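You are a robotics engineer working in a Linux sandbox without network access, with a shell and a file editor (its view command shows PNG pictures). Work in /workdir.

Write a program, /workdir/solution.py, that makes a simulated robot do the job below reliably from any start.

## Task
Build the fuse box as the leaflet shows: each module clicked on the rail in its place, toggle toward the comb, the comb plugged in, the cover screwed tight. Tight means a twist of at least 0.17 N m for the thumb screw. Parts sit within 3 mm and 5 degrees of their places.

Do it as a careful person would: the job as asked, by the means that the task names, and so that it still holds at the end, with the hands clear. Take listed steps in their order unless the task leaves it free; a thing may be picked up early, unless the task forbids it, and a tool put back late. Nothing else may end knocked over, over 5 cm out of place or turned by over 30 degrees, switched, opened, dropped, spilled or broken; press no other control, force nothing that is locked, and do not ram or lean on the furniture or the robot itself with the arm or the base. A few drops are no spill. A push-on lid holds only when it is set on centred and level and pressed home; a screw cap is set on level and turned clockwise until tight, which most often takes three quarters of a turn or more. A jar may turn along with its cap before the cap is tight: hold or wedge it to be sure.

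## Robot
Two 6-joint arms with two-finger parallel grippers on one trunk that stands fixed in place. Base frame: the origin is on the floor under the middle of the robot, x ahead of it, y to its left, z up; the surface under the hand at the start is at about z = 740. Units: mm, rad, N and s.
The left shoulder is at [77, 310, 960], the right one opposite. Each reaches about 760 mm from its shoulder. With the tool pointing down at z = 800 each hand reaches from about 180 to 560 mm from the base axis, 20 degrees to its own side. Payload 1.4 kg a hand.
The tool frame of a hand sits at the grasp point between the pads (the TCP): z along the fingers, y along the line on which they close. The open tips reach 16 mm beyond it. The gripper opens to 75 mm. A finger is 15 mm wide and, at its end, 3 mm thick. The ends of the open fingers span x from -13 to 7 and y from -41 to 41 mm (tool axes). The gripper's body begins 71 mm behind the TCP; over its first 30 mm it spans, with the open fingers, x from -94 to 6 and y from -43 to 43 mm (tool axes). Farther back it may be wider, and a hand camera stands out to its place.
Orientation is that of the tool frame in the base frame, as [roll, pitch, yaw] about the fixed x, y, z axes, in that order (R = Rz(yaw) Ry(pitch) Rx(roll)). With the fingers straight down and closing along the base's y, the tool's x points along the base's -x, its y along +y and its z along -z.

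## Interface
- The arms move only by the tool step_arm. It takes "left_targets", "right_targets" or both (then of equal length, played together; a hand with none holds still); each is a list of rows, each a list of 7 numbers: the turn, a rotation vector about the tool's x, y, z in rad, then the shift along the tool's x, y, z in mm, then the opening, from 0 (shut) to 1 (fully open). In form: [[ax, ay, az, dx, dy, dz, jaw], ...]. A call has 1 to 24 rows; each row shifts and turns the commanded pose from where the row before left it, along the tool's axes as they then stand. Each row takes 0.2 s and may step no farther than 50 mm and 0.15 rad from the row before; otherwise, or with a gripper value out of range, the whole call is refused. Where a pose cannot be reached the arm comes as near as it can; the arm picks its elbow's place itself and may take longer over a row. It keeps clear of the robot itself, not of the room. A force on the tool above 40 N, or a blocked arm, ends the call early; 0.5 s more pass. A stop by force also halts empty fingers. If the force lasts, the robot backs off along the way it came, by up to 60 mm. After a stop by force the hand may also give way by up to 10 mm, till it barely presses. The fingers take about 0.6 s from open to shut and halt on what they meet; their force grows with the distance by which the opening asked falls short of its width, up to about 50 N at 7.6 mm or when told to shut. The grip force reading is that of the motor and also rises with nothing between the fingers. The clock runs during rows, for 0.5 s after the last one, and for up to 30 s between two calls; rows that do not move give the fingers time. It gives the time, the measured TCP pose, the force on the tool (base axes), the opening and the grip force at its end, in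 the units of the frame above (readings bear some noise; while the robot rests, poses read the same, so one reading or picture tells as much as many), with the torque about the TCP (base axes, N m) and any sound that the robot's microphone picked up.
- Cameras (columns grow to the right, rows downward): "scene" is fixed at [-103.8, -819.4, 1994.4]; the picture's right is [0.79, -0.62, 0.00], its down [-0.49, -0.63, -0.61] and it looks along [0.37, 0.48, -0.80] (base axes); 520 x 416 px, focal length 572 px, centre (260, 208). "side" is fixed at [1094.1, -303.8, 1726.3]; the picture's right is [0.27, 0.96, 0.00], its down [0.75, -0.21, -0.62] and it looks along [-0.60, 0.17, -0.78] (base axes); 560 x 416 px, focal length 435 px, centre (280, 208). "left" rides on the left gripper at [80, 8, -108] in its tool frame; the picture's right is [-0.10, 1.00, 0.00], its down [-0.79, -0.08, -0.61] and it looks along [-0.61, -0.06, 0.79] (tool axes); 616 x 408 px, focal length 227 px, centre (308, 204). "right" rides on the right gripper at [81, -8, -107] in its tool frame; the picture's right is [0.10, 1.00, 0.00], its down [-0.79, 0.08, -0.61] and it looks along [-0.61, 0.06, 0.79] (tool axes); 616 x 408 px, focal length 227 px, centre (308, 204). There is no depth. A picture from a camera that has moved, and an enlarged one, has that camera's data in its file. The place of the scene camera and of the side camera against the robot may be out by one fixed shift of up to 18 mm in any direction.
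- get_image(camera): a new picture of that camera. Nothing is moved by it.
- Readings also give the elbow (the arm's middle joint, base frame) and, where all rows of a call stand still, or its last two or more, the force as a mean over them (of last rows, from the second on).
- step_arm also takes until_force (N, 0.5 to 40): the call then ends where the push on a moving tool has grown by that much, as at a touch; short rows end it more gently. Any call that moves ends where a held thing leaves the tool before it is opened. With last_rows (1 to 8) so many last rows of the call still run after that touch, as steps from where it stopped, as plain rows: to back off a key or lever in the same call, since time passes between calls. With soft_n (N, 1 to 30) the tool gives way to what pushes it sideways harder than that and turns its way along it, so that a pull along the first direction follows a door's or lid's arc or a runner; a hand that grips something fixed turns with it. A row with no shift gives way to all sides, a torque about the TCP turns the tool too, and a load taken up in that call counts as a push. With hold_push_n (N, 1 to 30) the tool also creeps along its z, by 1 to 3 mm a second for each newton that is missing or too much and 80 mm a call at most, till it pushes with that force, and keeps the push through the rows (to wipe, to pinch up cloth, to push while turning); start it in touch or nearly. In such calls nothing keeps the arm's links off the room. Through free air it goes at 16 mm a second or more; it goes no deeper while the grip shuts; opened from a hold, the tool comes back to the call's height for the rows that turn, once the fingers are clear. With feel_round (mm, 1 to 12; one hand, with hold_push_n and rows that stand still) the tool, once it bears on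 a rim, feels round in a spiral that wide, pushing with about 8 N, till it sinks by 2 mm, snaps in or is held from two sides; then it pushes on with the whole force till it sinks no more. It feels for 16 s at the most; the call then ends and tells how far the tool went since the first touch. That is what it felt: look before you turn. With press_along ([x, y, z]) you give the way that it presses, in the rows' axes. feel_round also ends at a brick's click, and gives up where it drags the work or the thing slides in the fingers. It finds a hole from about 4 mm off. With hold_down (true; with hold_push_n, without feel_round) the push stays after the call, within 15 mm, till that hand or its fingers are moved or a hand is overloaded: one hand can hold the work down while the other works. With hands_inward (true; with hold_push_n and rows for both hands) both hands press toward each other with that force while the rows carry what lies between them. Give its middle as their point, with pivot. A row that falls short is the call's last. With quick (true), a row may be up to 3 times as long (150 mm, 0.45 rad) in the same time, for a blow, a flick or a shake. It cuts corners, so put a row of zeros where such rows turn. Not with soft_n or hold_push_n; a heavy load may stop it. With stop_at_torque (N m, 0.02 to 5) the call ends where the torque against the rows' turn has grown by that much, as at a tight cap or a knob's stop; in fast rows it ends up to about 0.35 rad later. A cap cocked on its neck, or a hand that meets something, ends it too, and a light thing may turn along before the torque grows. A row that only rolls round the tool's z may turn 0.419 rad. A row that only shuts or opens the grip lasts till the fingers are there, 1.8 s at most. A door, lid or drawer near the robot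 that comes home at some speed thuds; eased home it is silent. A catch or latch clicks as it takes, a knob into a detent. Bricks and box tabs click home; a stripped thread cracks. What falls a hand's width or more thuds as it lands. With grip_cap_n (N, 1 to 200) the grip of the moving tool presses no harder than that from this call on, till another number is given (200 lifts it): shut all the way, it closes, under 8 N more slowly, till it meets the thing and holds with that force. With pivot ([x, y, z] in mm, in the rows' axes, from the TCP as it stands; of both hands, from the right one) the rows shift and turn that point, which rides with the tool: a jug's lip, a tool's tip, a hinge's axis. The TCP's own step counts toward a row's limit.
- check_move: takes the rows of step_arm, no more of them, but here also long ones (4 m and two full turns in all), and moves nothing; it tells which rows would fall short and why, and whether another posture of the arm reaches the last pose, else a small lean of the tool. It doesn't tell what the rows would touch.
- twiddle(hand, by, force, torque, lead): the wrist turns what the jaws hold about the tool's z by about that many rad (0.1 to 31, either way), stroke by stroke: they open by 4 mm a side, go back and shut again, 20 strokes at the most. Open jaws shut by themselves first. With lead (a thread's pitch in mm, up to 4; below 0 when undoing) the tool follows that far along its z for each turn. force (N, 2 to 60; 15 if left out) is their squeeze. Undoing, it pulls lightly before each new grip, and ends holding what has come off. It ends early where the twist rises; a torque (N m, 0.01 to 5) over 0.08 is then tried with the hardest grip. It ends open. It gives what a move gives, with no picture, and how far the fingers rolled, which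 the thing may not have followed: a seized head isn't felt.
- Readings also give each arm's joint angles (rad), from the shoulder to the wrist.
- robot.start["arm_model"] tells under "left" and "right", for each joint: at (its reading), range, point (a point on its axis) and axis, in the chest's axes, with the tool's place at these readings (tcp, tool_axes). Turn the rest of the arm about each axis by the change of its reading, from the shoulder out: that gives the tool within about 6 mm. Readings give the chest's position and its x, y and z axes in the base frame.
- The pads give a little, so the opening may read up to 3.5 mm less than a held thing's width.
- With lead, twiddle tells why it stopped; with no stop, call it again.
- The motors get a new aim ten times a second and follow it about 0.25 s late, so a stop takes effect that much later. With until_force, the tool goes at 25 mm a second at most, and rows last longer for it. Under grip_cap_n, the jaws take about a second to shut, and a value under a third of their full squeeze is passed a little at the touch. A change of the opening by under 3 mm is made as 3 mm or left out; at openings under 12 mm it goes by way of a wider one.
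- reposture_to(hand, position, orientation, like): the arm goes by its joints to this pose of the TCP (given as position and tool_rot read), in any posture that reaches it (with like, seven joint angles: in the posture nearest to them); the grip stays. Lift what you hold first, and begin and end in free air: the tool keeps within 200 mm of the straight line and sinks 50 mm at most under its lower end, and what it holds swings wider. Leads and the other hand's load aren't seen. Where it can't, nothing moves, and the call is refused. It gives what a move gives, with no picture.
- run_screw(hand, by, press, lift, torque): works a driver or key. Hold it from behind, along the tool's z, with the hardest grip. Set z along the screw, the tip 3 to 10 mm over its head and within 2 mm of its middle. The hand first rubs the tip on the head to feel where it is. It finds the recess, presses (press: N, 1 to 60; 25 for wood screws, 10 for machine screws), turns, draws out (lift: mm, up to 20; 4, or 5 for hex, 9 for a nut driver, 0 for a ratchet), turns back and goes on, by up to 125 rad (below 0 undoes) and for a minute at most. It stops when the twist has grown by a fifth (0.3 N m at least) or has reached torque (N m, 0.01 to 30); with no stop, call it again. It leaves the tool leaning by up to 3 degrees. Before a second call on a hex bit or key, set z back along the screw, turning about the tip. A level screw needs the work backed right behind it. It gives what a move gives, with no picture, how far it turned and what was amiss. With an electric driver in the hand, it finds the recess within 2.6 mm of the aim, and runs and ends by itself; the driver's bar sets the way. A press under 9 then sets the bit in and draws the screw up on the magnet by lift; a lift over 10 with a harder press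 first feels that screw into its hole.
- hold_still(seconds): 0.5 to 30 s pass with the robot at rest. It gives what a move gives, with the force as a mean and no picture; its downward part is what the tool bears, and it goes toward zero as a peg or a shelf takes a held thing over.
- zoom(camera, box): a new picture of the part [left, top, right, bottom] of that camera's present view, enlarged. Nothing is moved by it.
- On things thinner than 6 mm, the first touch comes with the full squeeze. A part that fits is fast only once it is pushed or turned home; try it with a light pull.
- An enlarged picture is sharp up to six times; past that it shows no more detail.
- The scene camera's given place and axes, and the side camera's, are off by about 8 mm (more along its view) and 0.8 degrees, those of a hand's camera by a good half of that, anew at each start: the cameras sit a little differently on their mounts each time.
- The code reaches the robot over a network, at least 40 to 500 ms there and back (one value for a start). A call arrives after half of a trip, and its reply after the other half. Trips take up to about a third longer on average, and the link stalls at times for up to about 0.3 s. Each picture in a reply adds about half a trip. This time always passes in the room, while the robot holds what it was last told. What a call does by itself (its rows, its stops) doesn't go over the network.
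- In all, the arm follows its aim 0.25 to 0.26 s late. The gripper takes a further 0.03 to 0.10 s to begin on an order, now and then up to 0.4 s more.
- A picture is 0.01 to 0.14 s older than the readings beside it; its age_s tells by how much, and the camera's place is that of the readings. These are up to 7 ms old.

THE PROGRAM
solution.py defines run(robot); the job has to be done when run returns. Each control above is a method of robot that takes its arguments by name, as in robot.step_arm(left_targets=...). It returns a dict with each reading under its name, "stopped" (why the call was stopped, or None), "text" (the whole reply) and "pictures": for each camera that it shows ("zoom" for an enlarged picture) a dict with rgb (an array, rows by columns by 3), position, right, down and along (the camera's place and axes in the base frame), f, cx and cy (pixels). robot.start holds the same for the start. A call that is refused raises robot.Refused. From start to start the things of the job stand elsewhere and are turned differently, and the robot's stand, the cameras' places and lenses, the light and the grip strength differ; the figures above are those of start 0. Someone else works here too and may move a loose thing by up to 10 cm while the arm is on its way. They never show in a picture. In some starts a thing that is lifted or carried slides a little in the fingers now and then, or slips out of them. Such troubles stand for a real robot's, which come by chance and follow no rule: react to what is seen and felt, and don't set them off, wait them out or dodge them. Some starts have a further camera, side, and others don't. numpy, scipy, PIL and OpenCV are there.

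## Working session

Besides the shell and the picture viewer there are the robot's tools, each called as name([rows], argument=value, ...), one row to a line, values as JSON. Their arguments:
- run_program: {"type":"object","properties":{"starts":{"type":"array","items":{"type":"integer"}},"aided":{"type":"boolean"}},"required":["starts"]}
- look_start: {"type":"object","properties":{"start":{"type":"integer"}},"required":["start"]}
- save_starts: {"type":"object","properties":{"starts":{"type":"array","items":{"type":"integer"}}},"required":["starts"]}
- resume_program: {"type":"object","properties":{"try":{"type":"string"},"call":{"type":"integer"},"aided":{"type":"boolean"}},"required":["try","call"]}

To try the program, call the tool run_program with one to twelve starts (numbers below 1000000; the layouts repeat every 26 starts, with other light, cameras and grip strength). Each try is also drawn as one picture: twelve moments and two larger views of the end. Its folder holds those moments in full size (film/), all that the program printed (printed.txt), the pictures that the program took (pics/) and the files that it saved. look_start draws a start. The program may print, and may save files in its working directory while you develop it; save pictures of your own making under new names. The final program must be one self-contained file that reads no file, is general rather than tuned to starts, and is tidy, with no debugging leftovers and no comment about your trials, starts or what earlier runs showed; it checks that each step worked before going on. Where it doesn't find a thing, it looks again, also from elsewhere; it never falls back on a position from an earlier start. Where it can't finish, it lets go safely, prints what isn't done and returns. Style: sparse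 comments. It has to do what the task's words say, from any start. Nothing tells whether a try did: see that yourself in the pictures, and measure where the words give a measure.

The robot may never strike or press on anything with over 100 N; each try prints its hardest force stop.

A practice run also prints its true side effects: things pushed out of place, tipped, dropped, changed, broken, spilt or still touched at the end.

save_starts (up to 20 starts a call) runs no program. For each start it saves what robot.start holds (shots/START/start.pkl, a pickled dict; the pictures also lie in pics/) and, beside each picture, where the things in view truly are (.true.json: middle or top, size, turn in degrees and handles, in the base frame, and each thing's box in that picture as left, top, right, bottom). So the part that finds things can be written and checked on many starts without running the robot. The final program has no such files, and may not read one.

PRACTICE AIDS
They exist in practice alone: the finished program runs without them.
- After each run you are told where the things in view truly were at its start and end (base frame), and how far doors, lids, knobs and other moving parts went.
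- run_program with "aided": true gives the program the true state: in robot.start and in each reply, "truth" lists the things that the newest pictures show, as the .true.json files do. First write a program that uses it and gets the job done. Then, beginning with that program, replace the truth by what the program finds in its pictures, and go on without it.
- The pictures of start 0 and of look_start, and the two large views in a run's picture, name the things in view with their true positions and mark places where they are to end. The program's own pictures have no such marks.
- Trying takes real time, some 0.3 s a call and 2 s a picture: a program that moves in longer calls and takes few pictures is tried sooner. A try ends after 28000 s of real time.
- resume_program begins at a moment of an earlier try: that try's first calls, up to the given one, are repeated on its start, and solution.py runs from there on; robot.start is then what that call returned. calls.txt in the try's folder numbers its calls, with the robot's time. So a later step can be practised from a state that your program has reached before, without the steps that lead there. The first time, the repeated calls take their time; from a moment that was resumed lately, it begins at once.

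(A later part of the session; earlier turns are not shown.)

```bash
cd /workdir/w/src; cat d_fit.py e_arm.py
```

```text
from b_shape import *

# ---------------------------------------------------------------- pictures and model fitting

class Guess:
    """A pose under estimation, with its prior. Without a spread it is held fixed."""

    def __init__(self, T, mm=None, deg=None, about=(0, 0, 0)):
        self.T, self.prior, self.about = T.copy(), T.copy(), np.array(about, float)
        self.weight = None
        if mm is not None:
            spread = np.concatenate([np.broadcast_to(mm, 3), np.broadcast_to(deg, 3) * DEG])
            self.weight = np.diag(1 / spread ** 2)

    def centre(self):
        return apply(self.T, self.about)

    def offset(self):
        return np.concatenate([self.centre() - apply(self.prior, self.about), rotvec(self.T[:3, :3] @ self.prior[:3, :3].T)])

    def nudge(self, d):
        self.T = shift(*d[:3]) @ turn(d[3:], self.centre()) @ self.T


def camera_pose(picture):
    R = np.column_stack([picture["right"], picture["down"], picture["along"]]).astype(float)
    u, _, vt = np.linalg.svd(R)
    return pose(picture["position"], u @ vt)


def find_blobs(image, paint):
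    u, v, top = chroma(image)
    if paint in ("black", "white"):
        small = cv2.resize(image, None, fx=0.25, fy=0.25, interpolation=cv2.INTER_AREA).clip(0, 255).astype(np.uint8)
        around = cv2.resize(cv2.medianBlur(small, 41), image.shape[1::-1]).astype(np.float32) + 10
        if paint == "black":
            masks = [(top < share * around.max(axis=2)) & (v < tint) for share, tint in ((0.6, 0.12), (0.8, 0.02))]
        else:
            masks = [(image[..., 2] > share * around[..., 2]) & (np.hypot(u, v) < 0.13) for share in (1.0, 1.3)]
    else:
        pu, pv = PAINTS[paint][:2]
        size = math.hypot(pu, pv)
        share, off = (u * pu + v * pv) / size ** 2, np.abs(u * pv - v * pu) / size
        masks = [(share > least) & (off < 0.04 + 0.14 * share) & (top > 45) for least in (0.55, 0.75)]
    found = []
    for mask in masks:
        mask = cv2.morphologyEx(mask.astype(np.uint8), cv2.MORPH_CLOSE, np.ones((3, 3)))
        _, _, stats, middles = cv2.connectedComponentsWithStats(cv2.morphologyEx(mask, cv2.MORPH_OPEN, np.ones((2, 2))))
        found += [(2 * middle, 4.0 * area) for middle, area in zip(middles[1:], stats[1:, 4]) if area > 10]
    return found


class View:
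    """A picture with the estimate of the pose that it was taken from."""

    def __init__(self, picture, eye, gains=1.0):
        self.f, self.c = float(picture["f"]), np.array([picture["cx"], picture["cy"]]) - 0.5
        self.rgb = np.asarray(picture["rgb"])
        self.size = np.array(self.rgb.shape[1::-1])
        self.eye, self.riders = eye, []
        self.balance(gains)

    def balance(self, gains):
        self.gains, self._levels, self._blobs = np.float32(gains), [], {}

    def blobs(self, paint):
        """Patches of a paint: the middle and the area of each, in pixels."""
        if paint not in self._blobs:
            self._blobs[paint] = find_blobs(self.level(1).astype(np.float32), paint)
        return self._blobs[paint]

    def level(self, k):
        if not self._levels:
            raw = self.rgb.astype(np.float32)
            glare = np.clip((raw.min(axis=2, keepdims=True) - 215) / 30, 0, 1)
            raw *= self.gains + glare * (1 - self.gains)
            self._levels.append(cv2.convertScaleAbs(cv2.GaussianBlur(raw, (0, 0), 0.6)))
        while len(self._levels) <= k:
            self._levels.append(cv2.pyrDown(self._levels[-1]))
        return self._levels[k]

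    def sample(self, uv, k=0):
        flat = (uv / 2 ** k).reshape(len(uv), -1, 2).astype(np.float32)
        out = cv2.remap(self.level(k), flat, None, cv2.INTER_LINEAR, borderMode=cv2.BORDER_REPLICATE)
        return out.reshape(*uv.shape[:-1], 3).astype(np.float32)

    def pixels(self, local):
        return local[..., :2] / np.maximum(local[..., 2:], 1e-3) * self.f + self.c

    def project(self, points):
        return self.pixels(apply(inv(self.eye.T), points))

    def rays(self, uv):
        uv = np.asarray(uv, float)
        return np.concatenate([(uv - self.c) / self.f, np.ones((*uv.shape[:-1], 1))], axis=-1)

    def on_level(self, uv, height):
        d = self.rays(uv) @ self.eye.T[:3, :3].T
        return self.eye.T[:3, 3] + d * (height - self.eye.T[2, 3]) / np.minimum(d[..., 2:], -1e-3)

    def scale(self, point):
        """Pixels per mm at a point."""
        return self.f / max(apply(inv(self.eye.T), point)[2], 40.0)

    def inside(self, uv, border=3):
        return np.all((uv > border) & (uv < self.size - 1 - border), axis=-1)

    def hidden(self, local, others):
        """Which points (camera frame) lie behind other shapes."""
        out = np.zeros(len(local), bool)
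        if not len(local):
            return out
        C = inv(self.eye.T)
        directions = local / np.linalg.norm(local, axis=1, keepdims=True)
        for shape, T, swell in self.riders + [(s, C @ T, w) for s, T, w in others]:
            middle = apply(T, shape.middle)
            reach, radius = np.linalg.norm(middle), shape.radius + 2 * swell
            near = ~out
            if reach > radius:
                near &= directions @ middle > math.sqrt(reach ** 2 - radius ** 2)
            if near.any():
                back = inv(T)
                out[near] = shape.bulk.cast(back[:3, 3], local[near] @ back[:3, :3].T, swell) > 1
        return out


class Outline:
    """The points of a shape's edges that a view should show, with the paints on both sides."""

    def __init__(self, view, shape, T, others=(), k=0, most=260):
        M = inv(view.eye.T) @ T
        back = inv(M)
        eye = back[:3, 3]
        a, b, n1, n2 = np.moveaxis(shape.edges, 1, 0)
        front1, front2 = np.sum((eye - a) * n1, axis=1) > 0, np.sum((eye - a) * n2, axis=1) > 0
        smooth = np.sum(n1 * n2, axis=1) > 0.7
        index = np.flatnonzero(np.where(smooth, front1 ^ front2, front1 | front2))
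        a, b = a[index], b[index]
        depth = np.maximum(apply(M, (a + b) / 2)[:, 2], 90)
        length = np.linalg.norm((b - a) @ M[:2, :3].T, axis=1) * view.f / depth
        ends = np.cumsum(length)
        at = np.arange(0.5, ends[-1], max(3.0 * 2 ** k, ends[-1] / (30 * most)))
        which = np.searchsorted(ends, at)
        share = 1 - (ends[which] - at) / length[which]
        points = a[which] + share[:, None] * (b - a)[which]
        local = apply(M, points)
        keep = np.flatnonzero((local[:, 2] > 30) & view.inside(view.pixels(local)))
        self.wanted = 0
        if len(keep):
            keep = keep[np.linspace(0, len(keep) - 1, min(len(keep), int(2.2 * most))).astype(int)]
            keep = keep[shape.cast(eye, points[keep] - eye) < 1 + 0.35 / local[keep, 2]]
            self.wanted = len(keep)
            keep = keep[~view.hidden(local[keep], others)]
        self.count = 0
        if not len(keep):
            return
        uv = view.pixels(local[keep])
        along = view.pixels(local[keep] + 1e-3 * (b - a)[which[keep]] @ M[:3, :3].T) - uv
        normal = along[:, ::-1] * [1, -1] / (np.linalg.norm(along, axis=1, keepdims=True) + 1e-12)
        side = 2.0 * 2 ** k * normal
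        _, paint, faces = shape.cast(eye, view.rays(np.vstack([uv - side, uv + side])) @ back[:3, :3].T, faces=True)
        paint, faces = paint.reshape(2, -1), faces.reshape(2, -1, 3)
        same = paint[0] == paint[1]
        good = ~same | ((np.sum(faces[0] * faces[1], axis=1) < 0.75) & (paint[0] >= 0))
        self.shown = len(keep) / self.wanted
        keep = keep[good]
        self.count = len(keep)
        self.points, self.uv, self.normal, self.paint = points[keep], uv[good], normal[good], paint[:, good]
        self.edge, self.share = index[which[keep]], share[keep]
        lit = (faces[1] - faces[0])[good] @ T[2, :3]
        self.lighter = np.where(same[good] & (np.abs(lit) > 0.6), np.sign(lit), 0)
        black = (self.paint == PAINT["black"]).astype(int)
        self.lighter = np.where(same[good], self.lighter, black[0] - black[1])

    def measure(self, view, k, reach):
        """Edges found along each normal: their offsets in pixels and how well each fits."""
        step = 2 ** k
        s = np.arange(-reach - 2, reach + 3) * step
        line = self.uv[:, None] + s[None, :, None] * self.normal[:, None]
        along = 1.3 * step * (self.normal[:, ::-1] * [1, -1])[:, None]
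        before, on, after = view.sample(line - along, k), view.sample(line, k), view.sample(line + along, k)
        colour = (before + on + after) / 3
        rise = colour[:, 2:] - colour[:, :-2]
        noise = 5 + 0.045 * colour[:, 1:-1].mean(axis=2)
        across = np.sqrt(np.mean(rise ** 2, axis=2) + 2 * np.var(rise, axis=2))
        lengthwise = np.sqrt(np.mean((after - before)[:, 2:-2] ** 2, axis=2))
        left, mid, right = across[:, :-2], across[:, 1:-1], across[:, 2:]
        self.offsets = s[2:-2] + step * np.clip(0.5 * (left - right) / np.minimum(left - 2 * mid + right, -1e-3), -0.5, 0.5)
        fit = ((mid >= left) & (mid > right)) * mid ** 2 / (mid ** 2 + noise[:, 1:-1] ** 2 + 2 * lengthwise ** 2)
        fit *= np.where(rise[:, 1:-1].sum(axis=2) * self.lighter[:, None] < 0, 0.35, 1.0)
        sides = colour[:, :-4], colour[:, 4:]
        for own, other in ((0, 1), (1, 0)):
            paint = np.where(self.paint[own] < 0, ANY, self.paint[own])[:, None]
            fit *= 0.2 + 0.8 * likeness(sides[own], paint)
            tinted = (self.paint[other] != self.paint[own])[:, None] & (PAINT_TABLE[paint, 2] > 0)
            fit *= np.where(tinted, 1 - 0.5 * likeness(sides[other], paint), 1.0)
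        self.fits = fit * view.inside(line[:, 2:-2], 1)

    def score(self, width=1.2):
        return float(np.max(self.fits * np.exp(-0.5 * (self.offsets / width) ** 2), axis=1).mean())


def edge_slopes(view, outline, world):
    """Change of each edge offset (pixels) with a shift of its point in the base frame."""
    local = apply(inv(view.eye.T), world)
    n = outline.normal
    slope = np.column_stack([n, -np.sum(n * local[:, :2], axis=1) / local[:, 2]]) * view.f / local[:, 2:]
    return slope @ view.eye.T[:3, :3].T


def fit(sights, mm, least=0.0):
    """Adjusts the poses of shapes and cameras so that model edges meet picture edges.

    sights: (view, shape, guess, shapes in the way); mm: how far off the edges may be at first."""
    free = list({id(g): g for view, _, guess, _ in sights for g in (guess, view.eye) if g.weight is not None}.values())
    column = {id(g): slice(6 * i, 6 * i + 6) for i, g in enumerate(free)}
    scales = [view.scale(apply(guess.T, shape.middle)) for view, shape, guess, _ in sights]
    information = np.zeros((6 * len(free),) * 2)
    while True:
        last = mm * max(scales) < 3.5 or mm <= least
        terms = []
        for (view, shape, guess, others), scale in zip(sights, scales):
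            pixels = max(mm * scale, 2.0)
            k = int(np.clip(math.ceil(math.log2(pixels / 9)), 0, 2))
            outline = Outline(view, shape, guess.T, others, k, 260 + 4 * len(shape.solids))
            if outline.count < 4:
                continue
            outline.measure(view, k, min(14, math.ceil(pixels / 2 ** k) + 1))
            world = apply(guess.T, outline.points)
            slope = edge_slopes(view, outline, world)
            J = np.zeros((outline.count, 6 * len(free)))
            for g, sign in ((guess, 1), (view.eye, -1)):
                if g.weight is not None:
                    J[:, column[id(g)]] = sign * np.hstack([slope, np.cross(world - g.centre(), slope)])
            terms.append((outline, J, pixels, 2 ** k))
        prior, pull = np.zeros_like(information), np.zeros(6 * len(free))
        for g in free:
            prior[column[id(g)], column[id(g)]] = g.weight
            pull[column[id(g)]] = -g.weight @ g.offset()
        d = np.zeros(6 * len(free))
        for share in (0.6, 0.6, 0.45, 0.45, 0.33, 0.33, 0.25, 0.25):
            information, target = prior.copy(), pull.copy()
            for outline, J, pixels, step in terms:
                width = max(share * pixels, 0.6 * step)
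                w = outline.fits * np.exp(-0.5 * ((outline.offsets - (J @ d)[:, None]) / width) ** 2)
                total = w.sum(axis=1) + 1e-9
                weight = total / (total + 0.2) / (2 * width + 0.3) ** 2
                information += J.T @ (J * weight[:, None])
                target += J.T @ (weight * (w * outline.offsets).sum(axis=1) / total)
            d = np.linalg.solve(information, target)
        for g in free:
            g.nudge(d[column[id(g)]])
        if last:
            break
        mm *= 0.45
    if free:
        covariance = np.linalg.inv(information)
        for g in free:
            g.covariance = covariance[column[id(g)], column[id(g)]]


def agreement(view, shape, T, others=()):
    """How well a view shows a shape at a pose (0 to 1), and on how many edge points that rests."""
    outline = Outline(view, shape, T, others)
    if outline.count < 6:
        return 0.0, 0
    outline.measure(view, 0, 3)
    return outline.score(max(1.1, 0.35 * view.scale(apply(T, shape.middle)))), outline.count


class Finder:
    """Slides shapes over a picture, to find poses that are too far off for fitting."""

    BINS = 8

    def __init__(self, view, shape, middle, mm):
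        scale = view.scale(middle)
        self.view, self.shape, self.mm = view, shape, mm
        self.k = k = int(np.clip(round(math.log2(scale * np.clip(max(shape.radius / 24, mm / 25), 0.9, 4.5))), 0, 3))
        image, pad = view.level(k), (1.5 * shape.radius + mm) * scale / 2 ** k + 8
        centre, size = view.project(middle) / 2 ** k, np.array(image.shape[1::-1])
        self.corner = np.clip(centre - pad, 0, size - 8).astype(int)
        (left, top), (right, bottom) = self.corner, np.clip(centre + pad, self.corner + 8, size).astype(int)
        self.image = image[top:bottom, left:right].astype(np.float32)
        gx, gy = cv2.Sobel(self.image, -1, 1, 0, scale=0.25), cv2.Sobel(self.image, -1, 0, 1, scale=0.25)
        xx, yy, xy = (gx * gx).mean(axis=2), (gy * gy).mean(axis=2), (gx * gy).mean(axis=2)
        power = xx + yy + (8 + 0.06 * self.image.mean(axis=2)) ** 2
        self.edges = []
        for a in np.arange(self.BINS) * math.pi / self.BINS:
            c, s = math.cos(a), math.sin(a)
            response = ((c * c * xx + s * s * yy + 2 * c * s * xy) / power) ** 3
            self.edges.append(cv2.GaussianBlur(response.astype(np.float32), (0, 0), 0.9))
        self.paints = {}

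    def paint_map(self, paint):
        if paint not in self.paints:
            self.paints[paint] = likeness(self.image, np.array(paint)).astype(np.float32)
        return self.paints[paint]

    @staticmethod
    def gather(image, uv, reach, blank):
        """Sum of an image over points, for every shift within reach."""
        low, high = uv.min(axis=0) - reach, uv.max(axis=0) + reach + 1
        M = np.float32([[1, 0, -low[0]], [0, 1, -low[1]]])
        part = cv2.warpAffine(image, M, tuple(int(v) for v in high - low), flags=cv2.INTER_NEAREST, borderValue=blank)
        windows = np.lib.stride_tricks.sliding_window_view(part, (2 * reach + 1,) * 2)
        at = uv - low - reach
        return windows[at[:, 1], at[:, 0]].sum(axis=0)

    def slide(self, T, others=()):
        """The best score for shifts of a pose on its level, and the pose that gives it."""
        view, shape, step = self.view, self.shape, 2 ** self.k
        outline = Outline(view, shape, T, others, self.k, most=130)
        if outline.count < 8:
            return 0.0, T
        middle = apply(T, shape.middle)
        reach = int(min(60, self.mm * view.scale(middle) / step + 1))
        uv = outline.uv / step - self.corner
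        bins = np.round(np.arctan2(outline.normal[:, 1], outline.normal[:, 0]) / math.pi * self.BINS).astype(int) % self.BINS
        cells = np.round(uv).astype(int)
        edges = sum(self.gather(self.edges[b], cells[bins == b], reach, 0.15) for b in np.unique(bins)) / outline.count
        paints = outline.paint.ravel()
        sides = np.round(np.vstack([uv - 2 * outline.normal, uv + 2 * outline.normal])).astype(int)
        opposite = outline.paint[::-1].ravel()
        colour, total = 0.0, 1e-9
        for paint in np.unique(paints[(paints >= 0) & (paints != ANY)]):
            own, beside = paints == paint, (opposite == paint) & (paints < 0)
            weight = math.sqrt(own.sum())
            agree = self.gather(self.paint_map(paint), sides[own], reach, 0.3) / own.sum()
            if beside.any():
                agree = agree - 0.5 * self.gather(self.paint_map(paint), sides[beside], reach, 0.3) / own.sum()
            colour, total = colour + weight * agree, total + weight
        score = edges * (0.25 + np.maximum(colour / total, 0))
        row, col = np.unravel_index(score.argmax(), score.shape)
        moved = view.on_level(view.project(middle) + (np.array([col, row]) - reach) * step, middle[2])
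        return float(score[row, col]), shift(*moved - middle) @ T
from d_fit import *
from c_models import *

# ---------------------------------------------------------------- arms

def pose_error(goal, T):
    return np.concatenate([goal[:3, 3] - T[:3, 3], rotvec(goal[:3, :3] @ T[:3, :3].T)])


class Trouble(Exception):
    """A step did not work."""


class Arm:
    """One arm. Its joints are soft and stick, so motor aims lead the wanted angles by the learnt friction."""

    SLACK = np.array([4.0, 1.6, 0.3, 0.6, 2.1, 1.2]) / 1000
    SCATTER = np.array([1.0, 2.5, 6.0, 3.0, 2.0, 2.0]) / 1000
    LEAD = np.array([[-6, -31, -20, -18, -14, -14], [6, 26, 17, 16, 15, 14]]) / 1000
    STIFFNESS = np.array([80.0, 80.0, 80.0, 40.0, 10.0, 10.0])
    CHOICES = [np.flatnonzero(c) for c in itertools.product((0, 1), repeat=6)][1:]

    def __init__(self, robot, name):
        self.robot, self.name, self.sign = robot, name, 1 if name == "left" else -1
        start = robot.start
        self.kin = Kinematics(start["arm_model"][name], np.array(start["chest position"]))
        self.offset, self.slack = np.zeros(6), np.zeros(6)
        self.lead = self.LEAD.copy()
        self.part = self.grasp = self.pinch = self.motors = None
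        self.held_width, self.heard = 0.0, ""
        self.read(start)
        self.aim, self.jaw = self.motors.copy(), self.width
        picture = start["pictures"][name]
        self.lens, self.frame = picture["f"], np.array(np.shape(picture["rgb"])[1::-1], float)
        self.mount = self.told_mount = inv(self.kin.forward(self.motors)) @ camera_pose(picture)
        self.gains = np.ones(3)

    def read(self, reply):
        n = self.name
        told = pose(reply[n + "_position"], Rotation.from_euler("xyz", reply[n + "_tool_rot"]).as_matrix())
        self.update(told, self.kin.angles(reply[n + "_joint angles"]))
        self.reply, self.width = reply, float(reply[n + "_grip_width"])
        self.heard += "".join(line for line in reply.get("text", "").splitlines() if line.startswith("heard"))
        self.force = np.array(reply.get(n + "_mean force") or reply[n + "_ft_force"], float)

    def update(self, told, q):
        w = np.repeat([1 / 0.2, 1000], 3)
        J = self.kin.jacobian(q) * w[:, None]
        q = q + np.linalg.solve(J.T @ J + 1e6 * np.eye(6), J.T @ (w * pose_error(told, self.kin.forward(q))))
        if self.motors is not None:
            self.slack = np.clip(self.slack - (q - self.motors), -self.SLACK, self.SLACK)
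        self.motors = q

    def resync(self, aim):
        """Gives the motors a known aim, since the sum of many rows drifts and a stop changes it."""
        T = self.kin.forward(aim)
        try:
            self.read(self.robot.reposture_to(hand=self.name, position=T[:3, 3].tolist(), like=self.kin.readings(aim),
                                              orientation=Rotation.from_matrix(T[:3, :3]).as_euler("xyz").tolist()))
        except self.robot.Refused as why:
            print("resync refused", why)
        self.aim = aim

    def look(self, points=None, border=12.0, most=4.0):
        """A picture from the hand camera, enlarged to just hold the given points."""
        box = None
        if points is not None:
            local = apply(inv(self.T @ self.mount), points)
            local[:, 2] = np.maximum(local[:, 2], 40)
            uv, pad = local[:, :2] / local[:, 2:] * self.lens + self.frame / 2, border * self.lens / local[:, 2:]
            low, high = np.maximum((uv - pad).min(axis=0), 0), np.minimum((uv + pad).max(axis=0), self.frame)
            share = max(((high - low) / self.frame).max(), 1 / most)
            if share < 0.9:
                corner = np.clip((low + high - share * self.frame) / 2, 0, (1 - share) * self.frame)
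                box = [*corner, *(corner + share * self.frame)]
        return self.view(self.picture(box))

    def scan(self):
        """The upper two thirds of the hand camera's view, pieced together from enlarged pictures."""
        w, h = self.frame / 3
        tiles = [[self.picture([x * w, y * h, (x + 1) * w, (y + 1) * h]) for x in range(3)] for y in range(2)]
        return self.view(dict(tiles[0][0], rgb=np.vstack([np.hstack([tile["rgb"] for tile in row]) for row in tiles])))

    def picture(self, box=None):
        if box is None:
            picture = self.robot.get_image(camera=self.name)["pictures"][self.name]
        else:
            picture = self.robot.zoom(camera=self.name, box=[float(v) for v in box])["pictures"]["zoom"]
        told = camera_pose(picture)
        self.told_mount = blend(self.told_mount, inv(self.kin.forward(self.motors)) @ told, 0.3)
        self.update(told @ inv(self.told_mount), self.motors)
        return picture

    def view(self, picture):
        view = View(picture, Guess(self.T @ self.mount), self.gains)
        view.arm, view.joints = self, self.motors + self.slack
        view.riders = [(shape, inv(self.mount), 1.2) for shape in (fingers(self.width), PALM)]
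        return view

    def aim_view(self, view):
        """Brings an earlier view up to the present calibration."""
        view.eye.T = self.kin.forward(view.joints + self.offset) @ self.mount

    @property
    def q(self):
        return self.motors + self.offset + self.slack

    @property
    def T(self):
        return self.kin.forward(self.q)

    def send(self, aims, still=0, **options):
        """Plays motor aims, one row or more for each. Returns why the robot stopped them, if it did."""
        rows, ends, at = [], [], self.aim
        before = self.kin.forward(at)
        for aim in list(aims) + [aims[-1] if len(aims) else at] * still:
            aim = self.kin.clamp(aim)
            mm, rad = gap(before, self.kin.forward(aim))
            parts = max(1, math.ceil(max(mm / 45, rad / 0.135)))
            for k in range(1, parts + 1):
                ends.append(at + (aim - at) * k / parts)
                T = self.kin.forward(ends[-1])
                step = inv(before) @ T
                rows.append([float(v) for v in (*rotvec(step), *step[:3, 3], min(1.0, max(0.0, self.jaw / 75)))])
                before = T
            at = aim
        for k in range(0, len(rows), 24):
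            reply = self.robot.step_arm(**{self.name + "_targets": rows[k:k + 24]}, **options)
            self.aim = ends[min(k + 24, len(rows)) - 1]
            self.read(reply)
            if reply["stopped"]:
                print("STOP", self.name, reply["stopped"])
                self.resync(self.motors)
                return reply["stopped"]
        return None

    def aim_for(self, q, way):
        """Motor aims that bring the joints to q, coming the given ways; a joint with no way rests."""
        lead = np.where(way > 0, self.lead[1], np.where(way < 0, self.lead[0], self.lead.mean(axis=0)))
        return q - self.offset + np.where(way == 0, -self.slack, way * self.SLACK) + lead + self.bearing(q)

    def strain(self, q, force):
        """How far the motor aims must lead for the tool to give a force."""
        return self.kin.jacobian(q)[:3].T @ force / self.STIFFNESS / 800

    def bearing(self, q):
        return self.strain(q, self.part.weight * Z) if self.part else 0.0

    def learn(self, way, before, rate):
        lag, moved = self.aim - self.motors - self.bearing(self.q), (self.motors - before) * way > 0.0015
        for j in np.flatnonzero(way):
            k = int(way[j] > 0)
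            change = lag[j] - self.lead[k, j]
            if moved[j] or change * way[j] > 0:
                change = rate * np.clip(change, -0.015, 0.015) if moved[j] else np.clip(change, -0.005, 0.005)
                self.lead[:, j] += change * np.where(np.arange(2) == k, 1.0, 0.3)
        self.lead = np.clip(self.lead, self.LEAD - 0.014, self.LEAD + 0.014)

    def follow(self, path, free=True, **options):
        """Runs through joint angles, one row each."""
        here, way, aims, before = self.q, np.zeros(6), [], self.motors
        for k, q in enumerate(path):
            ahead = path[min(k + 2, len(path) - 1)] - here
            turned = np.where(np.abs(ahead) > 0.002, np.sign(ahead), way)
            if not aims:
                aims.append(self.aim_for(here, turned))
            way, here = turned, q
            aims.append(self.aim_for(q, way))
        stop = self.send(aims, still=1, **options)
        if free and not stop:
            self.learn(way, before, 0.4)
        return stop

    def trim(self, goal, weights, point):
        """One small step toward a pose, by the joints that do it most surely."""
        T = self.T
        error = pose_error(goal @ shift(*point), T @ shift(*point)) * weights
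        J = self.kin.jacobian(self.q)
        J[:3] += np.cross(J[3:].T, T[:3, :3] @ point).T
        J *= weights[:, None]
        doubt = np.sum(J * J, axis=0) * self.SCATTER ** 2
        best, step = error @ error, np.zeros(6)
        for joints in self.CHOICES:
            A = J[:, joints]
            d = np.linalg.solve(A.T @ A + 400 * np.eye(len(joints)), A.T @ error)
            cost = np.sum((error - A @ d) ** 2) + doubt[joints].sum()
            if cost < best:
                best, step = cost, np.zeros(6)
                step[joints] = d
        if not step.any():
            return False
        way, before = np.sign(step), self.motors
        self.send([self.aim_for(self.q, way), self.aim_for(self.q + step, way)], still=1)
        self.learn(way, before, 0.7)
        return True

    def settle(self, goal, across=0.7, height=1.2, deg=0.8, point=(0, 0, 0), tries=5):
        """Trims the pose until a point on the tool is within the tolerances."""
        weights, point = 1 / np.array([across, across, height] + [deg * DEG] * 3), np.array(point, float)
        for _ in range(tries):
            if np.abs(pose_error(goal @ shift(*point), self.T @ shift(*point)) * weights).max() < 1:
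                return True
            if gap(goal, self.T)[0] > 16 or not self.trim(goal, weights, point):
                break
        return False

    def arc(self, mm):
        """The motion that raises the tool by the shoulder alone."""
        points, axes, _ = self.kin.chain(self.q)
        return turn(axes[1] * mm / self.kin.jacobian(self.q)[2, 1], points[1])

    def dip(self, mm):
        """Lowers the tool on that arc, which the friction of the other joints cannot spoil."""
        step = -mm / self.kin.jacobian(self.q)[2, 1] * np.eye(6)[1]
        return self.send([self.aim_for(self.q + share * step, np.sign(step)) for share in (0, 0.5, 1)], still=1)

    def line(self, goal, mm=25.0, start=None):
        start = self.T if start is None else start
        far, angle = gap(start, goal)
        n = max(1, math.ceil(max(far / mm, angle / (mm * 0.004))))
        return [self.kin.reach(blend(start, goal, k / n), self.offset) for k in range(1, n + 1)]

    def slide(self, goal, mm=25.0, **options):
        return self.follow(self.line(goal, mm), **options)

    def push(self, force, base):
        """Leans on something with a force (base axes), on top of the given motor aims."""
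        return self.send([base + self.strain(self.q, force)], still=2)

    def relax(self):
        self.send([self.aim_for(self.q, np.zeros(6))], still=1)

    def grip(self, width, **options):
        self.jaw = width
        return self.send([self.aim], **options)

    def find_mount(self):
        """Finds where the camera sits from the outline of the fingers at two openings."""
        mount = self.mount
        hand, shots = Guess(np.eye(4), 5, 0.45, mount[:3, 3]), []
        for width in (75, 25):
            self.grip(width)
            view = View(self.picture(np.array([1, 1, 2, 2]) / 3 * np.tile(self.frame, 2)), Guess(mount))
            shots.append((view, fingers(self.width), hand, [(PALM, shift(3, 0, 16), 0)]))
        fit(shots, 14)
        fit(shots, 3)
        self.mount = inv(hand.T) @ mount
```

```bash
cd /workdir/w/src; cat f_scene.py
```

```text
from e_arm import *

# ---------------------------------------------------------------- what is where

class Thing:
    """mark: a paint that gives it away, where that lies, and its least and greatest area;
    rests: the ways it can lie, as turns about x and y, likeliest first; spins: its symmetry about z;
    twin: the axis of a half turn after which it looks much the same; goal: its place in the box."""

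    def __init__(self, name, shape, mark=None, rests=((0, 0),), spins=1, twin=None, goal=None, weight=0.0):
        self.name, self.shape, self.mark, self.goal, self.weight = name, shape, mark, goal, weight
        self.rests = [rot(X * a * DEG) @ rot(Y * b * DEG) for a, b in rests]
        self.spins = [turn(Z * 2 * math.pi * k / spins) for k in range(spins)]
        self.twin = None if twin is None else turn(twin * math.pi, shape.middle)
        self.T, self.seated, self.lost, self.shunned = None, False, False, []

    def turns(self, rest):
        """Distinct orientations in one way of lying, a few millimetres apart."""
        full = 2 * math.pi / (len(self.spins) if abs(rest[2, 2]) > 0.99 else 1)
        steps = math.ceil(full / max(7 * DEG, min(30 * DEG, 9 / self.shape.radius)))
        return [rot(Z * full * k / steps) @ rest for k in range(steps)]

    @property
    def middle(self):
        return apply(self.T, self.shape.middle)

    def resting(self, R, xy, level=TABLE):
        middle = R @ self.shape.middle
        return pose((xy[0] - middle[0], xy[1] - middle[1], level - (self.shape.corners @ R[2]).min()), R)

    def reversal(self, view, T, others=()):
        """How much darker a view is where the part's black pieces would be if it were turned round."""
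        if self.twin is None:
            return 0.0
        uv = view.project(apply(T, self.shape.corners))
        grid = np.stack(np.meshgrid(*np.linspace(uv.min(axis=0), uv.max(axis=0), 48).T), axis=-1).reshape(-1, 2)
        grid = grid[view.inside(grid)]
        if not len(grid):
            return 0.0
        rays, black = view.rays(grid), []
        for U in (T, T @ self.twin):
            back = inv(U) @ view.eye.T
            depth, paint, _ = self.shape.cast(back[:3, 3], rays @ back[:3, :3].T, faces=True)
            black.append((paint == PAINT["black"]) & ~view.hidden(rays / np.maximum(depth, 1e-4)[:, None], others))
        light = view.sample(grid[:, None])[:, 0].max(axis=1) + 15
        own, turned = light[black[0] & ~black[1]], light[black[1] & ~black[0]]
        if min(len(own), len(turned)) < 4:
            return 0.0
        return math.log(np.median(own) / np.median(turned)) * min(1.0, min(len(own), len(turned)) / 25)

    def is_reversed(self, view, T, others=()):
        evidence = self.reversal(view, T, others)
        if evidence: print("reversal", self.name, evidence)
        return evidence > 0.3

    def flattened(self, T):
        """The pose turned to lie flat, if it nearly does."""
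        up = max((R[2] @ S[:3, :3] for R in self.rests for S in self.spins), key=lambda v: v @ T[2, :3])
        if angle_between(up, T[2, :3]) > 11 * DEG:
            return None
        return turn(rotvec(swing(T[:3, :3] @ up, Z)), apply(T, self.shape.middle)) @ T


class Calibration:
    """Kalman filter over the joint offsets and camera tilts of both arms, with the box as the landmark."""

    SPREAD = np.array([15, 30, 30, 40, 30, 40, 6, 6, 6]) / 1000
    JITTER = np.array([1.5, 1.5, 2.0, 2.0, 2.0, 2.0]) / 1000

    def __init__(self, arms, box):
        self.arms, self.box = arms, box
        self.P = np.diag(np.concatenate([self.SPREAD, self.SPREAD, [0, 0, 0]]) ** 2)
        self.forget_box()

    def forget_box(self):
        self.P[18:], self.P[:, 18:] = 0, 0
        self.P[18:, 18:] = np.diag([80, 80, 0.5]) ** 2

    def slopes(self, view, point):
        """How a point that is fixed to the camera moves with each unknown of its arm."""
        places, axes, T = view.arm.kin.chain(view.joints + view.arm.offset)
        places, axes = np.vstack([places] + [T[:3, 3]] * 3), np.vstack([axes, T[:3, :3].T])
        return np.vstack([np.cross(axes, point - places).T, axes.T])

    def doubt(self, view, point):
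        own = 9 * self.arms.index(view.arm)
        J = self.slopes(view, point)[:3]
        return math.sqrt(np.trace(J @ self.P[own:own + 9, own:own + 9] @ J.T))

    def correct(self, view, seen):
        """Takes in where a view shows the box. Returns how surprising that was."""
        arm, box, own = view.arm, self.box, 9 * self.arms.index(view.arm)
        relative, about = inv(view.eye.T) @ seen.T, shift(*seen.about)
        self.P[own:own + 6, own:own + 6] += np.eye(6) * 0.0005 ** 2
        offset, mount, place, d = arm.offset, arm.mount, box.T, np.zeros(21)
        for k in range(3):
            T = view.eye.T @ relative @ about
            J, H = self.slopes(view, T[:3, 3]), np.zeros((6, 21))
            H[:, own:own + 9], H[[0, 1, 5], [18, 19, 20]] = -J, 1
            noise = seen.covariance + (J[:, :6] * self.JITTER ** 2) @ J[:, :6].T + np.diag([0.4] * 3 + [0.003] * 3) ** 2
            error = pose_error(T, box.T @ about) + H @ d
            S = np.linalg.inv(H @ self.P @ H.T + noise)
            surprise = math.sqrt(error @ S @ error / 6)
            if k == 0 and surprise > 3.5:
                self.forget_box()
                S = np.linalg.inv(H @ self.P @ H.T + noise)
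                if error @ S @ error / 6 > 16:
                    return surprise
            gain = self.P @ H.T @ S
            d = gain @ error
            arm.offset, arm.mount = offset + d[own:own + 6], turn(d[own + 6:own + 9]) @ mount
            box.T = shift(d[18], d[19]) @ turn(Z * d[20], apply(place, seen.about)) @ place
            arm.aim_view(view)
        other, d = self.arms[1 - own // 9], d[9 - own:18 - own]
        other.offset, other.mount = other.offset + d[:6], turn(d[6:]) @ other.mount
        self.P = self.P - gain @ H @ self.P
        self.P = (self.P + self.P.T) / 2
        return surprise


def levelled(T):
    return pose((*T[:2, 3], TABLE), rot(Z * heading(T[:3, 0])))


def shifted_guesses(view, shape, T, mm, turns, others):
    """Poses near T, best first, that a coarse search over shifts and turns suggests."""
    middle = apply(T, shape.middle)
    finder = Finder(view, shape, middle, mm)
    found = [finder.slide(turn(Z * deg * DEG, middle) @ T, others) for deg in turns]
    return [T for _, T in sorted(found, key=lambda f: -f[0])]


class Scene:
    def __init__(self, robot):
        self.arms = [Arm(robot, "left"), Arm(robot, "right")]
        self.box = Thing("box", BOX)
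        self.boards = [Thing("breaker board", BREAKER_BOARD), Thing("cover board", COVER_BOARD)]
        self.bars = [Thing(c + " bar", BARS[c], (c, (0, 0, 18), 250, 3200), ((0, 0), (90, 0), (180, 0), (0, 90)), 2, X,
                           shift(e * SOCKET_X, SOCKET_Y, FLOOR)) for c, e in (("blue", -1), ("green", 1))]
        sides, ends = ((0, 90), (0, -90)), ((90, 0), (-90, 0))
        self.module = Thing("earth leakage module", MODULE, ("white", (0, 0, 32), 1200, 11000), sides + ((0, 0),) + ends,
                            twin=Z, goal=shift(-3 * PITCH, RAIL_Y, SEAT), weight=1.5)
        self.breakers = [Thing(c + " breaker", BREAKERS[c], (c, (0, 0, 66), 100, 2200), ((0, 0),) + sides + ends,
                               twin=Z, goal=shift((k - 1.5) * PITCH, RAIL_Y, SEAT), weight=0.8) for k, c in enumerate(RATINGS)]
        self.comb = Thing("comb", COMB, ("black", (0, -10, 17), 350, 3800), ((90, 0), (0, 0), (-133, 0), (35, 0)),
                          goal=shift(PITCH / 2, RAIL_Y + PIN_Y, SEAT + SHOULDER - PIN))
        self.cover = Thing("cover", COVER, ("yellow", (-85, 56, COVER_TOP), 70, 600),
                           goal=shift(0, 0, POST_TOP + 3 - COVER_TOP), weight=2.0)
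        self.screws = [Thing("thumb screw", SCREW, ("black", (0, 0, 24), 170, 1000), ((0, 0), (180, 0), (90, 0)), 12,
                             goal=shift(e * POST_X, 0, POST_TOP + 3 - SHAFT)) for e in (-1, 1)]
        self.parts = self.bars + [self.module] + self.breakers + [self.comb, self.cover] + self.screws
        self.things = [self.box] + self.boards + self.parts
        self.calibration = Calibration(self.arms, self.box)
        self.assembly = BOX

    def place_of(self, thing):
        for arm in self.arms:
            if arm.part is thing:
                return arm.T @ arm.grasp
        return self.box.T @ thing.goal if thing.seated else thing.T

    def solids(self, without=(), swell=0.0):
        known = [t for t in self.things if t not in without and self.place_of(t) is not None]
        return [(t.shape, self.place_of(t), swell) for t in known] + [(TRUNK, np.eye(4), swell)]

    def seat(self, thing, seated=True):
        """Counts a part as belonging to the box, by which the box is then seen too."""
        thing.seated = seated
        self.assembly = Shape(BOX.solids + [s.moved(t.goal) for t in self.parts if t.seated for s in t.shape.solids])

    def loose(self, swell, without=()):
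        return self.solids([self.box, *without] + [t for t in self.parts if t.seated], swell)

    def fit_box(self, view, T, mm, others):
        for reach in (mm, 4):
            guess = Guess(T, 20, 5, BOX.middle)
            fit([(view, self.assembly, guess, others)], reach)
            T = guess.T
        score, count = agreement(view, self.assembly, T, others)
        return score * (count > 60), guess

    def see_box(self, view, mm=6.0):
        """Fits the box in a view and updates the calibration. Returns the box's pose as that view shows it."""
        box, others = self.box, self.loose(2.0)
        best, seen = 0.0, None
        for mm in (max(mm, min(60, 2.5 * self.calibration.doubt(view, box.middle))), 45):
            tries = shifted_guesses(view, self.assembly, box.T, mm, (0, -4, 4), others)[:2] + [box.T] if mm > 9 else [box.T]
            best, seen = max([(best, seen)] + [self.fit_box(view, T, min(mm, 12), others) for T in tries], key=lambda f: f[0])
            if best > 0.47:
                break
        if best < 0.35:
            print("box not seen", best)
            return None
        relative = inv(view.eye.T) @ seen.T
        before = pose_error(seen.T, box.T)
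        surprise = self.calibration.correct(view, seen)
        print("box", view.arm.name, round(best, 2), "off", before[:3], before[3:] * 1000, "surprise", round(surprise, 1))
        return view.eye.T @ relative

    def ground(self, points, margin=2.0):
        """The height of the table or the board under each point."""
        floor = np.full(len(points), TABLE)
        for board in self.boards:
            if board.T is not None:
                floor[np.all(np.abs(apply(inv(board.T), points)[:, :2]) < board.shape.high[:2] - margin, axis=1)] = TABLE + BOARD
        return floor

    def put_on_ground(self, thing):
        points = apply(thing.T, thing.shape.skin)
        sunk = (self.ground(points) - points[:, 2]).max()
        if abs(sunk) < 6:
            thing.T = shift(z=sunk) @ thing.T

    def dropped(self, thing, T, eye):
        """The pose moved along the line of sight until it rests on the table or a board."""
        ray, moved = apply(T, thing.shape.middle) - eye, T
        for _ in range(2):
            points = apply(moved, thing.shape.skin)
            floor = self.ground(points, 6) if thing in self.parts else TABLE
            moved = shift(*ray * (floor - points[:, 2]).max() / min(ray[2], -20)) @ moved
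        return moved if abs(moved[2, 3] - T[2, 3]) < 18 else T

    def fit_resting(self, view, thing, T, mm, others):
        """Fits a thing that may lean, and takes it to lie flat unless that fits worse."""
        shape, eye, score = thing.shape, view.eye.T[:3, 3], 0.0
        if thing in self.parts:
            free = Guess(self.dropped(thing, T, eye), (15, 15, 4), (5, 5, 12), shape.middle)
            fit([(view, shape, free, others)], mm)
            score, T, mm = agreement(view, shape, free.T, others)[0], free.T, 3
        flat = thing.flattened(T)
        if flat is not None:
            bound = Guess(self.dropped(thing, flat, eye), (15, 15, 2.5), (0.6, 0.6, 12), shape.middle)
            fit([(view, shape, bound, others)], mm)
            flat_score = agreement(view, shape, bound.T, others)[0]
            if flat_score > score - 0.04:
                return flat_score, bound.T
        return score, T

    def fit_leaning(self, view, thing, T, others):
        """Fits a part closely; where it shows poorly, also tries whether it leans on an edge."""
        found = [self.fit_resting(view, thing, T, 3, others)]
        if found[0][0] < 0.55 and thing in self.parts and np.ptp(self.ground(apply(T, thing.shape.corners))) > 0:
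            for axis in T[:3, :3].T[np.abs(T[2, :3]) < 0.7]:
                for deg in (-13, 13):
                    score, leaning = self.fit_resting(view, thing, turn(axis * deg * DEG, apply(T, thing.shape.middle)) @ T, 5, others)
                    found.append((score - 0.04, leaning))
        return max(found, key=lambda f: f[0])

    def track(self, view, thing, mm=6.0):
        """Corrects the pose of a resting thing. Returns how well the view shows it there."""
        others = self.solids([thing], 1.0)
        tries = [thing.T] + (shifted_guesses(view, thing.shape, thing.T, mm, (0, -10, 10), others)[:2] if mm > 6 else [])
        score, T = max((self.fit_resting(view, thing, T, min(mm, 5), others) for T in tries), key=lambda f: f[0])
        score, T = self.fit_leaning(view, thing, T, others)
        if thing.is_reversed(view, T, others):
            score, T = self.fit_resting(view, thing, T @ thing.twin, 3, others)
        print("track", thing.name, round(score, 2), pose_error(T, thing.T)[:3], "z", round(apply(T, thing.shape.corners)[:, 2].min(), 1))
        if score > 0.3:
            thing.T = T
        return score

    def track_around(self, view, thing):
        """Corrects the poses of whatever lies close to a thing."""
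        for near in self.boards + self.parts:
            if near is not thing and near.T is not None and self.place_of(near) is near.T:
                if clearance([(near.shape, near.T)], [(thing.shape, thing.T)], 35) < 35:
                    others, shape = self.solids([near], 1.0), near.shape
                    guess = Guess(near.T, (8, 8, 4), (0.4, 0.4, 2), np.clip(apply(inv(near.T), thing.middle), shape.low, shape.high))
                    fit([(view, shape, guess, others)], 11)
                    score, count = agreement(view, shape, guess.T, others)
                    print("around", near.name, score, count, agreement(view, shape, near.T, others)[0], guess.offset()[:3])
                    snap(view, [(shape, guess.T, others)], "around " + near.name)
                    if count > 40 and score > max(0.28, agreement(view, shape, near.T, others)[0] + 0.05):
                        near.T = levelled(guess.T) if near in self.boards else guess.T
                        if near in self.parts:
                            self.put_on_ground(near)

    def see_held(self, view):
        """Corrects the pose of the part in the fingers. Returns how well the view shows it there."""
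        arm = view.arm
        shape, own, others = arm.part.shape, copy.copy(view), [(self.assembly, inv(arm.T) @ self.box.T, 0.0)]
        own.eye = Guess(arm.mount)
        before = agreement(own, shape, arm.grasp, others)[0]
        found = [(before + 0.035, arm.grasp)]
        for mm in (3, 8):
            T = arm.grasp
            for reach in (mm, 2):
                guess = Guess(T, (mm, 0.7, mm), (1.5, 1.5 * mm, 1.5), apply(inv(T), (0, 0, 6)))
                fit([(own, shape, guess, others)], reach)
                T = guess.T
            found.append((agreement(own, shape, T, others)[0] - mm / 500, T))
        score, T = max(found, key=lambda f: f[0])
        print("held", arm.part.name, before, score, pose_error(T, arm.grasp) * [1, 1, 1, 57, 57, 57])
        if score > 0.28:
            arm.grasp = T
        return score

    def see_offered(self, view, giver, T, mm):
        """Fits the part that the other hand holds out. Returns the score and the pose."""
        shape, M = giver.part.shape, T @ inv(giver.grasp)
        hand = [(fingers(giver.width), M, 1.5), (PALM, M, 2.0)]
        found = []
        for guess in [T] + (shifted_guesses(view, shape, T, mm, (0,), hand) if mm > 6 else []):
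            for reach in (min(mm, 8), 3):
                free = Guess(guess, 6, 2.5, shape.middle)
                fit([(view, shape, free, hand)], reach)
                guess, M = free.T, free.T @ inv(giver.grasp)
                hand = [(fingers(giver.width), M, 1.5), (PALM, M, 2.0)]
            found.append((agreement(view, shape, guess, hand)[0], guess))
        score, seen = max(found, key=lambda f: f[0])
        print("offered", round(score, 2), pose_error(seen, T) * [1, 1, 1, 57, 57, 57])
        return score, seen

    def search(self, view, thing, uv, mm, others, rests):
        """For each way of lying, the best pose of a thing whose mark shows at a pixel, with its score."""
        shape, point, tries = thing.shape, thing.mark[1], []
        finder = Finder(view, shape, view.on_level(uv, TABLE + point[2]), mm)
        for rank, rest in enumerate(rests):
            for R in thing.turns(rest):
                T = thing.resting(R, (0, 0), TABLE + 6 * (thing in self.parts))
                mark = apply(T, point)
                score, T = finder.slide(shift(*view.on_level(uv, mark[2]) - mark) @ T, others)
                tries.append((score, rank, T))
        tries.sort(key=lambda t: -t[0])
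        found = []
        for rank in range(len(rests)):
            own = [T for score, r, T in tries if r == rank and score > max(0.04, (0.75 if rank else 0.55) * tries[0][0])]
            fits = [self.fit_resting(view, thing, T, np.clip(shape.radius / 8, 3, 14), others) for T in own[:2 if rank else 4]]
            for _, T in sorted(fits, key=lambda f: -f[0])[:1 if rank else 2]:
                score, T = self.fit_resting(view, thing, T, 3, others)
                if 0.2 < score < 0.45:
                    score, T = self.fit_leaning(view, thing, T, others)
                found.append((score, 0.04 * min(rank, 2), T))
        return found

    def sightings(self, views, thing, others):
        """Patches that may be a thing's mark and that no known thing accounts for, the best seen first."""
        paint, point, least, most = thing.mark
        known = [(s, T, 3.0) for s, T, _ in others if s not in (BREAKER_BOARD, COVER_BOARD)]
        out = []
        for view in views:
            for uv, area in view.blobs(paint):
                p = view.on_level(uv, TABLE + 6 + point[2])
                scale, ray = view.scale(p), unit(p - view.eye.T[:3, 3])
                if not (150 < p[0] < 800 and abs(p[1]) < 740 and least < area / scale ** 2 < most):
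                    continue
                if view.inside(uv) and not view.hidden(1.5 * apply(inv(view.eye.T), [p]), known)[0]:
                    rim = view.project(p + min(thing.shape.radius, 110) * np.array([X, -X, Y, -Y, 0.5 * Z, 0 * Z]))
                    shown = view.inside(rim) & ~view.hidden(view.rays(rim) * 400, [])
                    out.append((min(scale, 2.4) * ray[2] ** 2 * shown.mean() ** 2, view, uv, p))
        return sorted(out, key=lambda s: -s[0])

    @staticmethod
    def shown_at(view, thing, others, T=None):
        """The pose of a thing as one view shows it."""
        guess = Guess(thing.T if T is None else T, (5, 5, 3), 0.8, thing.shape.middle)
        fit([(view, thing.shape, guess, others)], 7)
        return guess.T

    def support(self, views, thing, T, others):
        """How well all views together bear out a pose."""
        total, weight = 0.0, 0.35
        for view in views:
            outline = Outline(view, thing.shape, T, others)
            if outline.count > 15:
                score, count = agreement(view, thing.shape, self.shown_at(view, thing, others, T), others)
                share = min(1.0, count / 120) * min(1.0, view.scale(T[:3, 3]) / 1.7) * outline.shown
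                share *= view.inside(view.project(apply(T, thing.shape.skin))).mean()
                total, weight = total + share * score, weight + share
        return total / weight

    def detect(self, views, thing, rests=None):
        """Finds a part in any of the views. Returns how well they show it."""
        others, best, tried = self.solids([thing], 1.0), (0.0, None), []
        for _, view, uv, p in self.sightings(views, thing, others)[:16]:
            near = [v for v, q in tried if np.linalg.norm(p - q) < 32]
            if view in near or len(near) > 2:
                continue
            tried.append((view, p))
            found = self.search(view, thing, uv, 16, others, rests or thing.rests)
            top = max((score for score, _, _ in found), default=0)
            for score, penalty, T in found:
                if score > max(0.28, top - 0.1) and clearance([(thing.shape, shift(z=4) @ T)], others) > -5:
                    best = max(best, (self.support(views, thing, T, others) - penalty, T), key=lambda f: f[0])
            if best[0] > 0.42:
                break
        if best[0] > 0.2:
            thing.T = best[1]
            if thing.twin is not None and sum(thing.reversal(view, self.shown_at(view, thing, others), others) for view in views) > 0.1:
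                thing.T = thing.T @ thing.twin
        print("detect", thing.name, round(best[0], 2), len(tried))
        return best[0]

    def sweep(self, views, thing, near, facing, others):
        """The likeliest poses, view by view, of a large thing that stands on the table near a place."""
        near = np.array([*near[:2], TABLE + BOARD])
        for view in views:
            if view.inside(view.project(near), -100):
                finder = Finder(view, thing.shape, near, 50)
                tries = [finder.slide(thing.resting(rot(Z * (facing + deg * DEG)), near[:2] + (x, y)), others)
                         for x, y, deg in itertools.product((-80, 0, 80), (-80, 0, 80), range(-20, 21, 5))]
                for _, T in sorted(tries, key=lambda f: -f[0])[:4]:
                    yield view, T

    def detect_box(self, views):
        best = 0.35
        for near in itertools.product((620, 400), (0, -200, 200)):
            for view, T in self.sweep(views, self.box, near, -math.pi / 2, []):
                score, guess = self.fit_box(view, T, 14, [])
                if score > best:
                    best, self.box.T = score, levelled(guess.T)
            if self.box.T is not None:
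                break
        print("detect box", round(best, 2))

    def detect_board(self, views, board, near):
        others = self.solids([board], 1.0)
        found = [self.fit_resting(view, board, self.fit_resting(view, board, T, 14, others)[1], 5, others)
                 for view, T in self.sweep(views, board, near, heading(self.box.T[:3, 0]), others)]
        found = [(self.support(views, board, T, others), T) for _, T in sorted(found, key=lambda f: -f[0])[:6]]
        score, T = max(found, key=lambda f: f[0], default=(0, None))
        if score > 0.15:
            board.T = levelled(T)
        print("detect", board.name, round(score, 2))

    def refine(self, views, thing):
        """Fits a known part anew in the view that shows it best."""
        others = self.solids([thing], 1.0)
        self.track(max(views, key=lambda v: Outline(v, thing.shape, thing.T, others, most=2000).count), thing)

    def balance(self, views):
        """Takes the colour cast out of each camera, by the white floor of the box."""
        floor = apply(self.box.T, list(itertools.product(range(-95, 96, 5), (-60, -50, -40, 15, 22), [FLOOR])))
        for arm in self.arms:
            own, colours = [v for v in views if v.arm is arm], [np.zeros((0, 3))]
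            for view in own:
                uv = view.project(floor)
                uv = uv[view.inside(uv) & ~view.hidden(apply(inv(view.eye.T), floor), [])].astype(int)
                colours.append(view.rgb[uv[:, 1], uv[:, 0]])
            colours = np.vstack(colours)
            colours = colours[colours.max(axis=1) < 240]
            if len(colours) > 40:
                white = np.median(colours, axis=0)
                arm.gains = np.array([0.96, 1.005, 1.035]) * white.mean() / white
            for view in own:
                view.balance(arm.gains)

    def calibrate(self, views):
        for view in views:
            view.arm.aim_view(view)
            if view.inside(view.project(self.box.middle), -50):
                self.see_box(view, 15)
        for view in views:
            view.arm.aim_view(view)

    def detect_all(self, views):
        """Looks for everything that is not yet known."""
        tall = [t for t in [self.cover] + self.breakers if t.T is None]
        for thing in tall:
            self.detect(views, thing, thing.rests[:1])
        for board, on_it in zip(self.boards, (self.breakers, [self.cover])):
            middles = [t.middle for t in on_it if t.T is not None]
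            if board.T is None and middles:
                self.detect_board(views, board, np.mean(middles, axis=0) + 50 * (Y if len(on_it) == 1 else X))
        for thing in tall:
            if thing.T is not None:
                self.refine(views, thing)
        for thing in self.parts:
            if thing.T is None:
                self.detect(views, thing, thing.rests[:2] if thing in self.bars else None)
```

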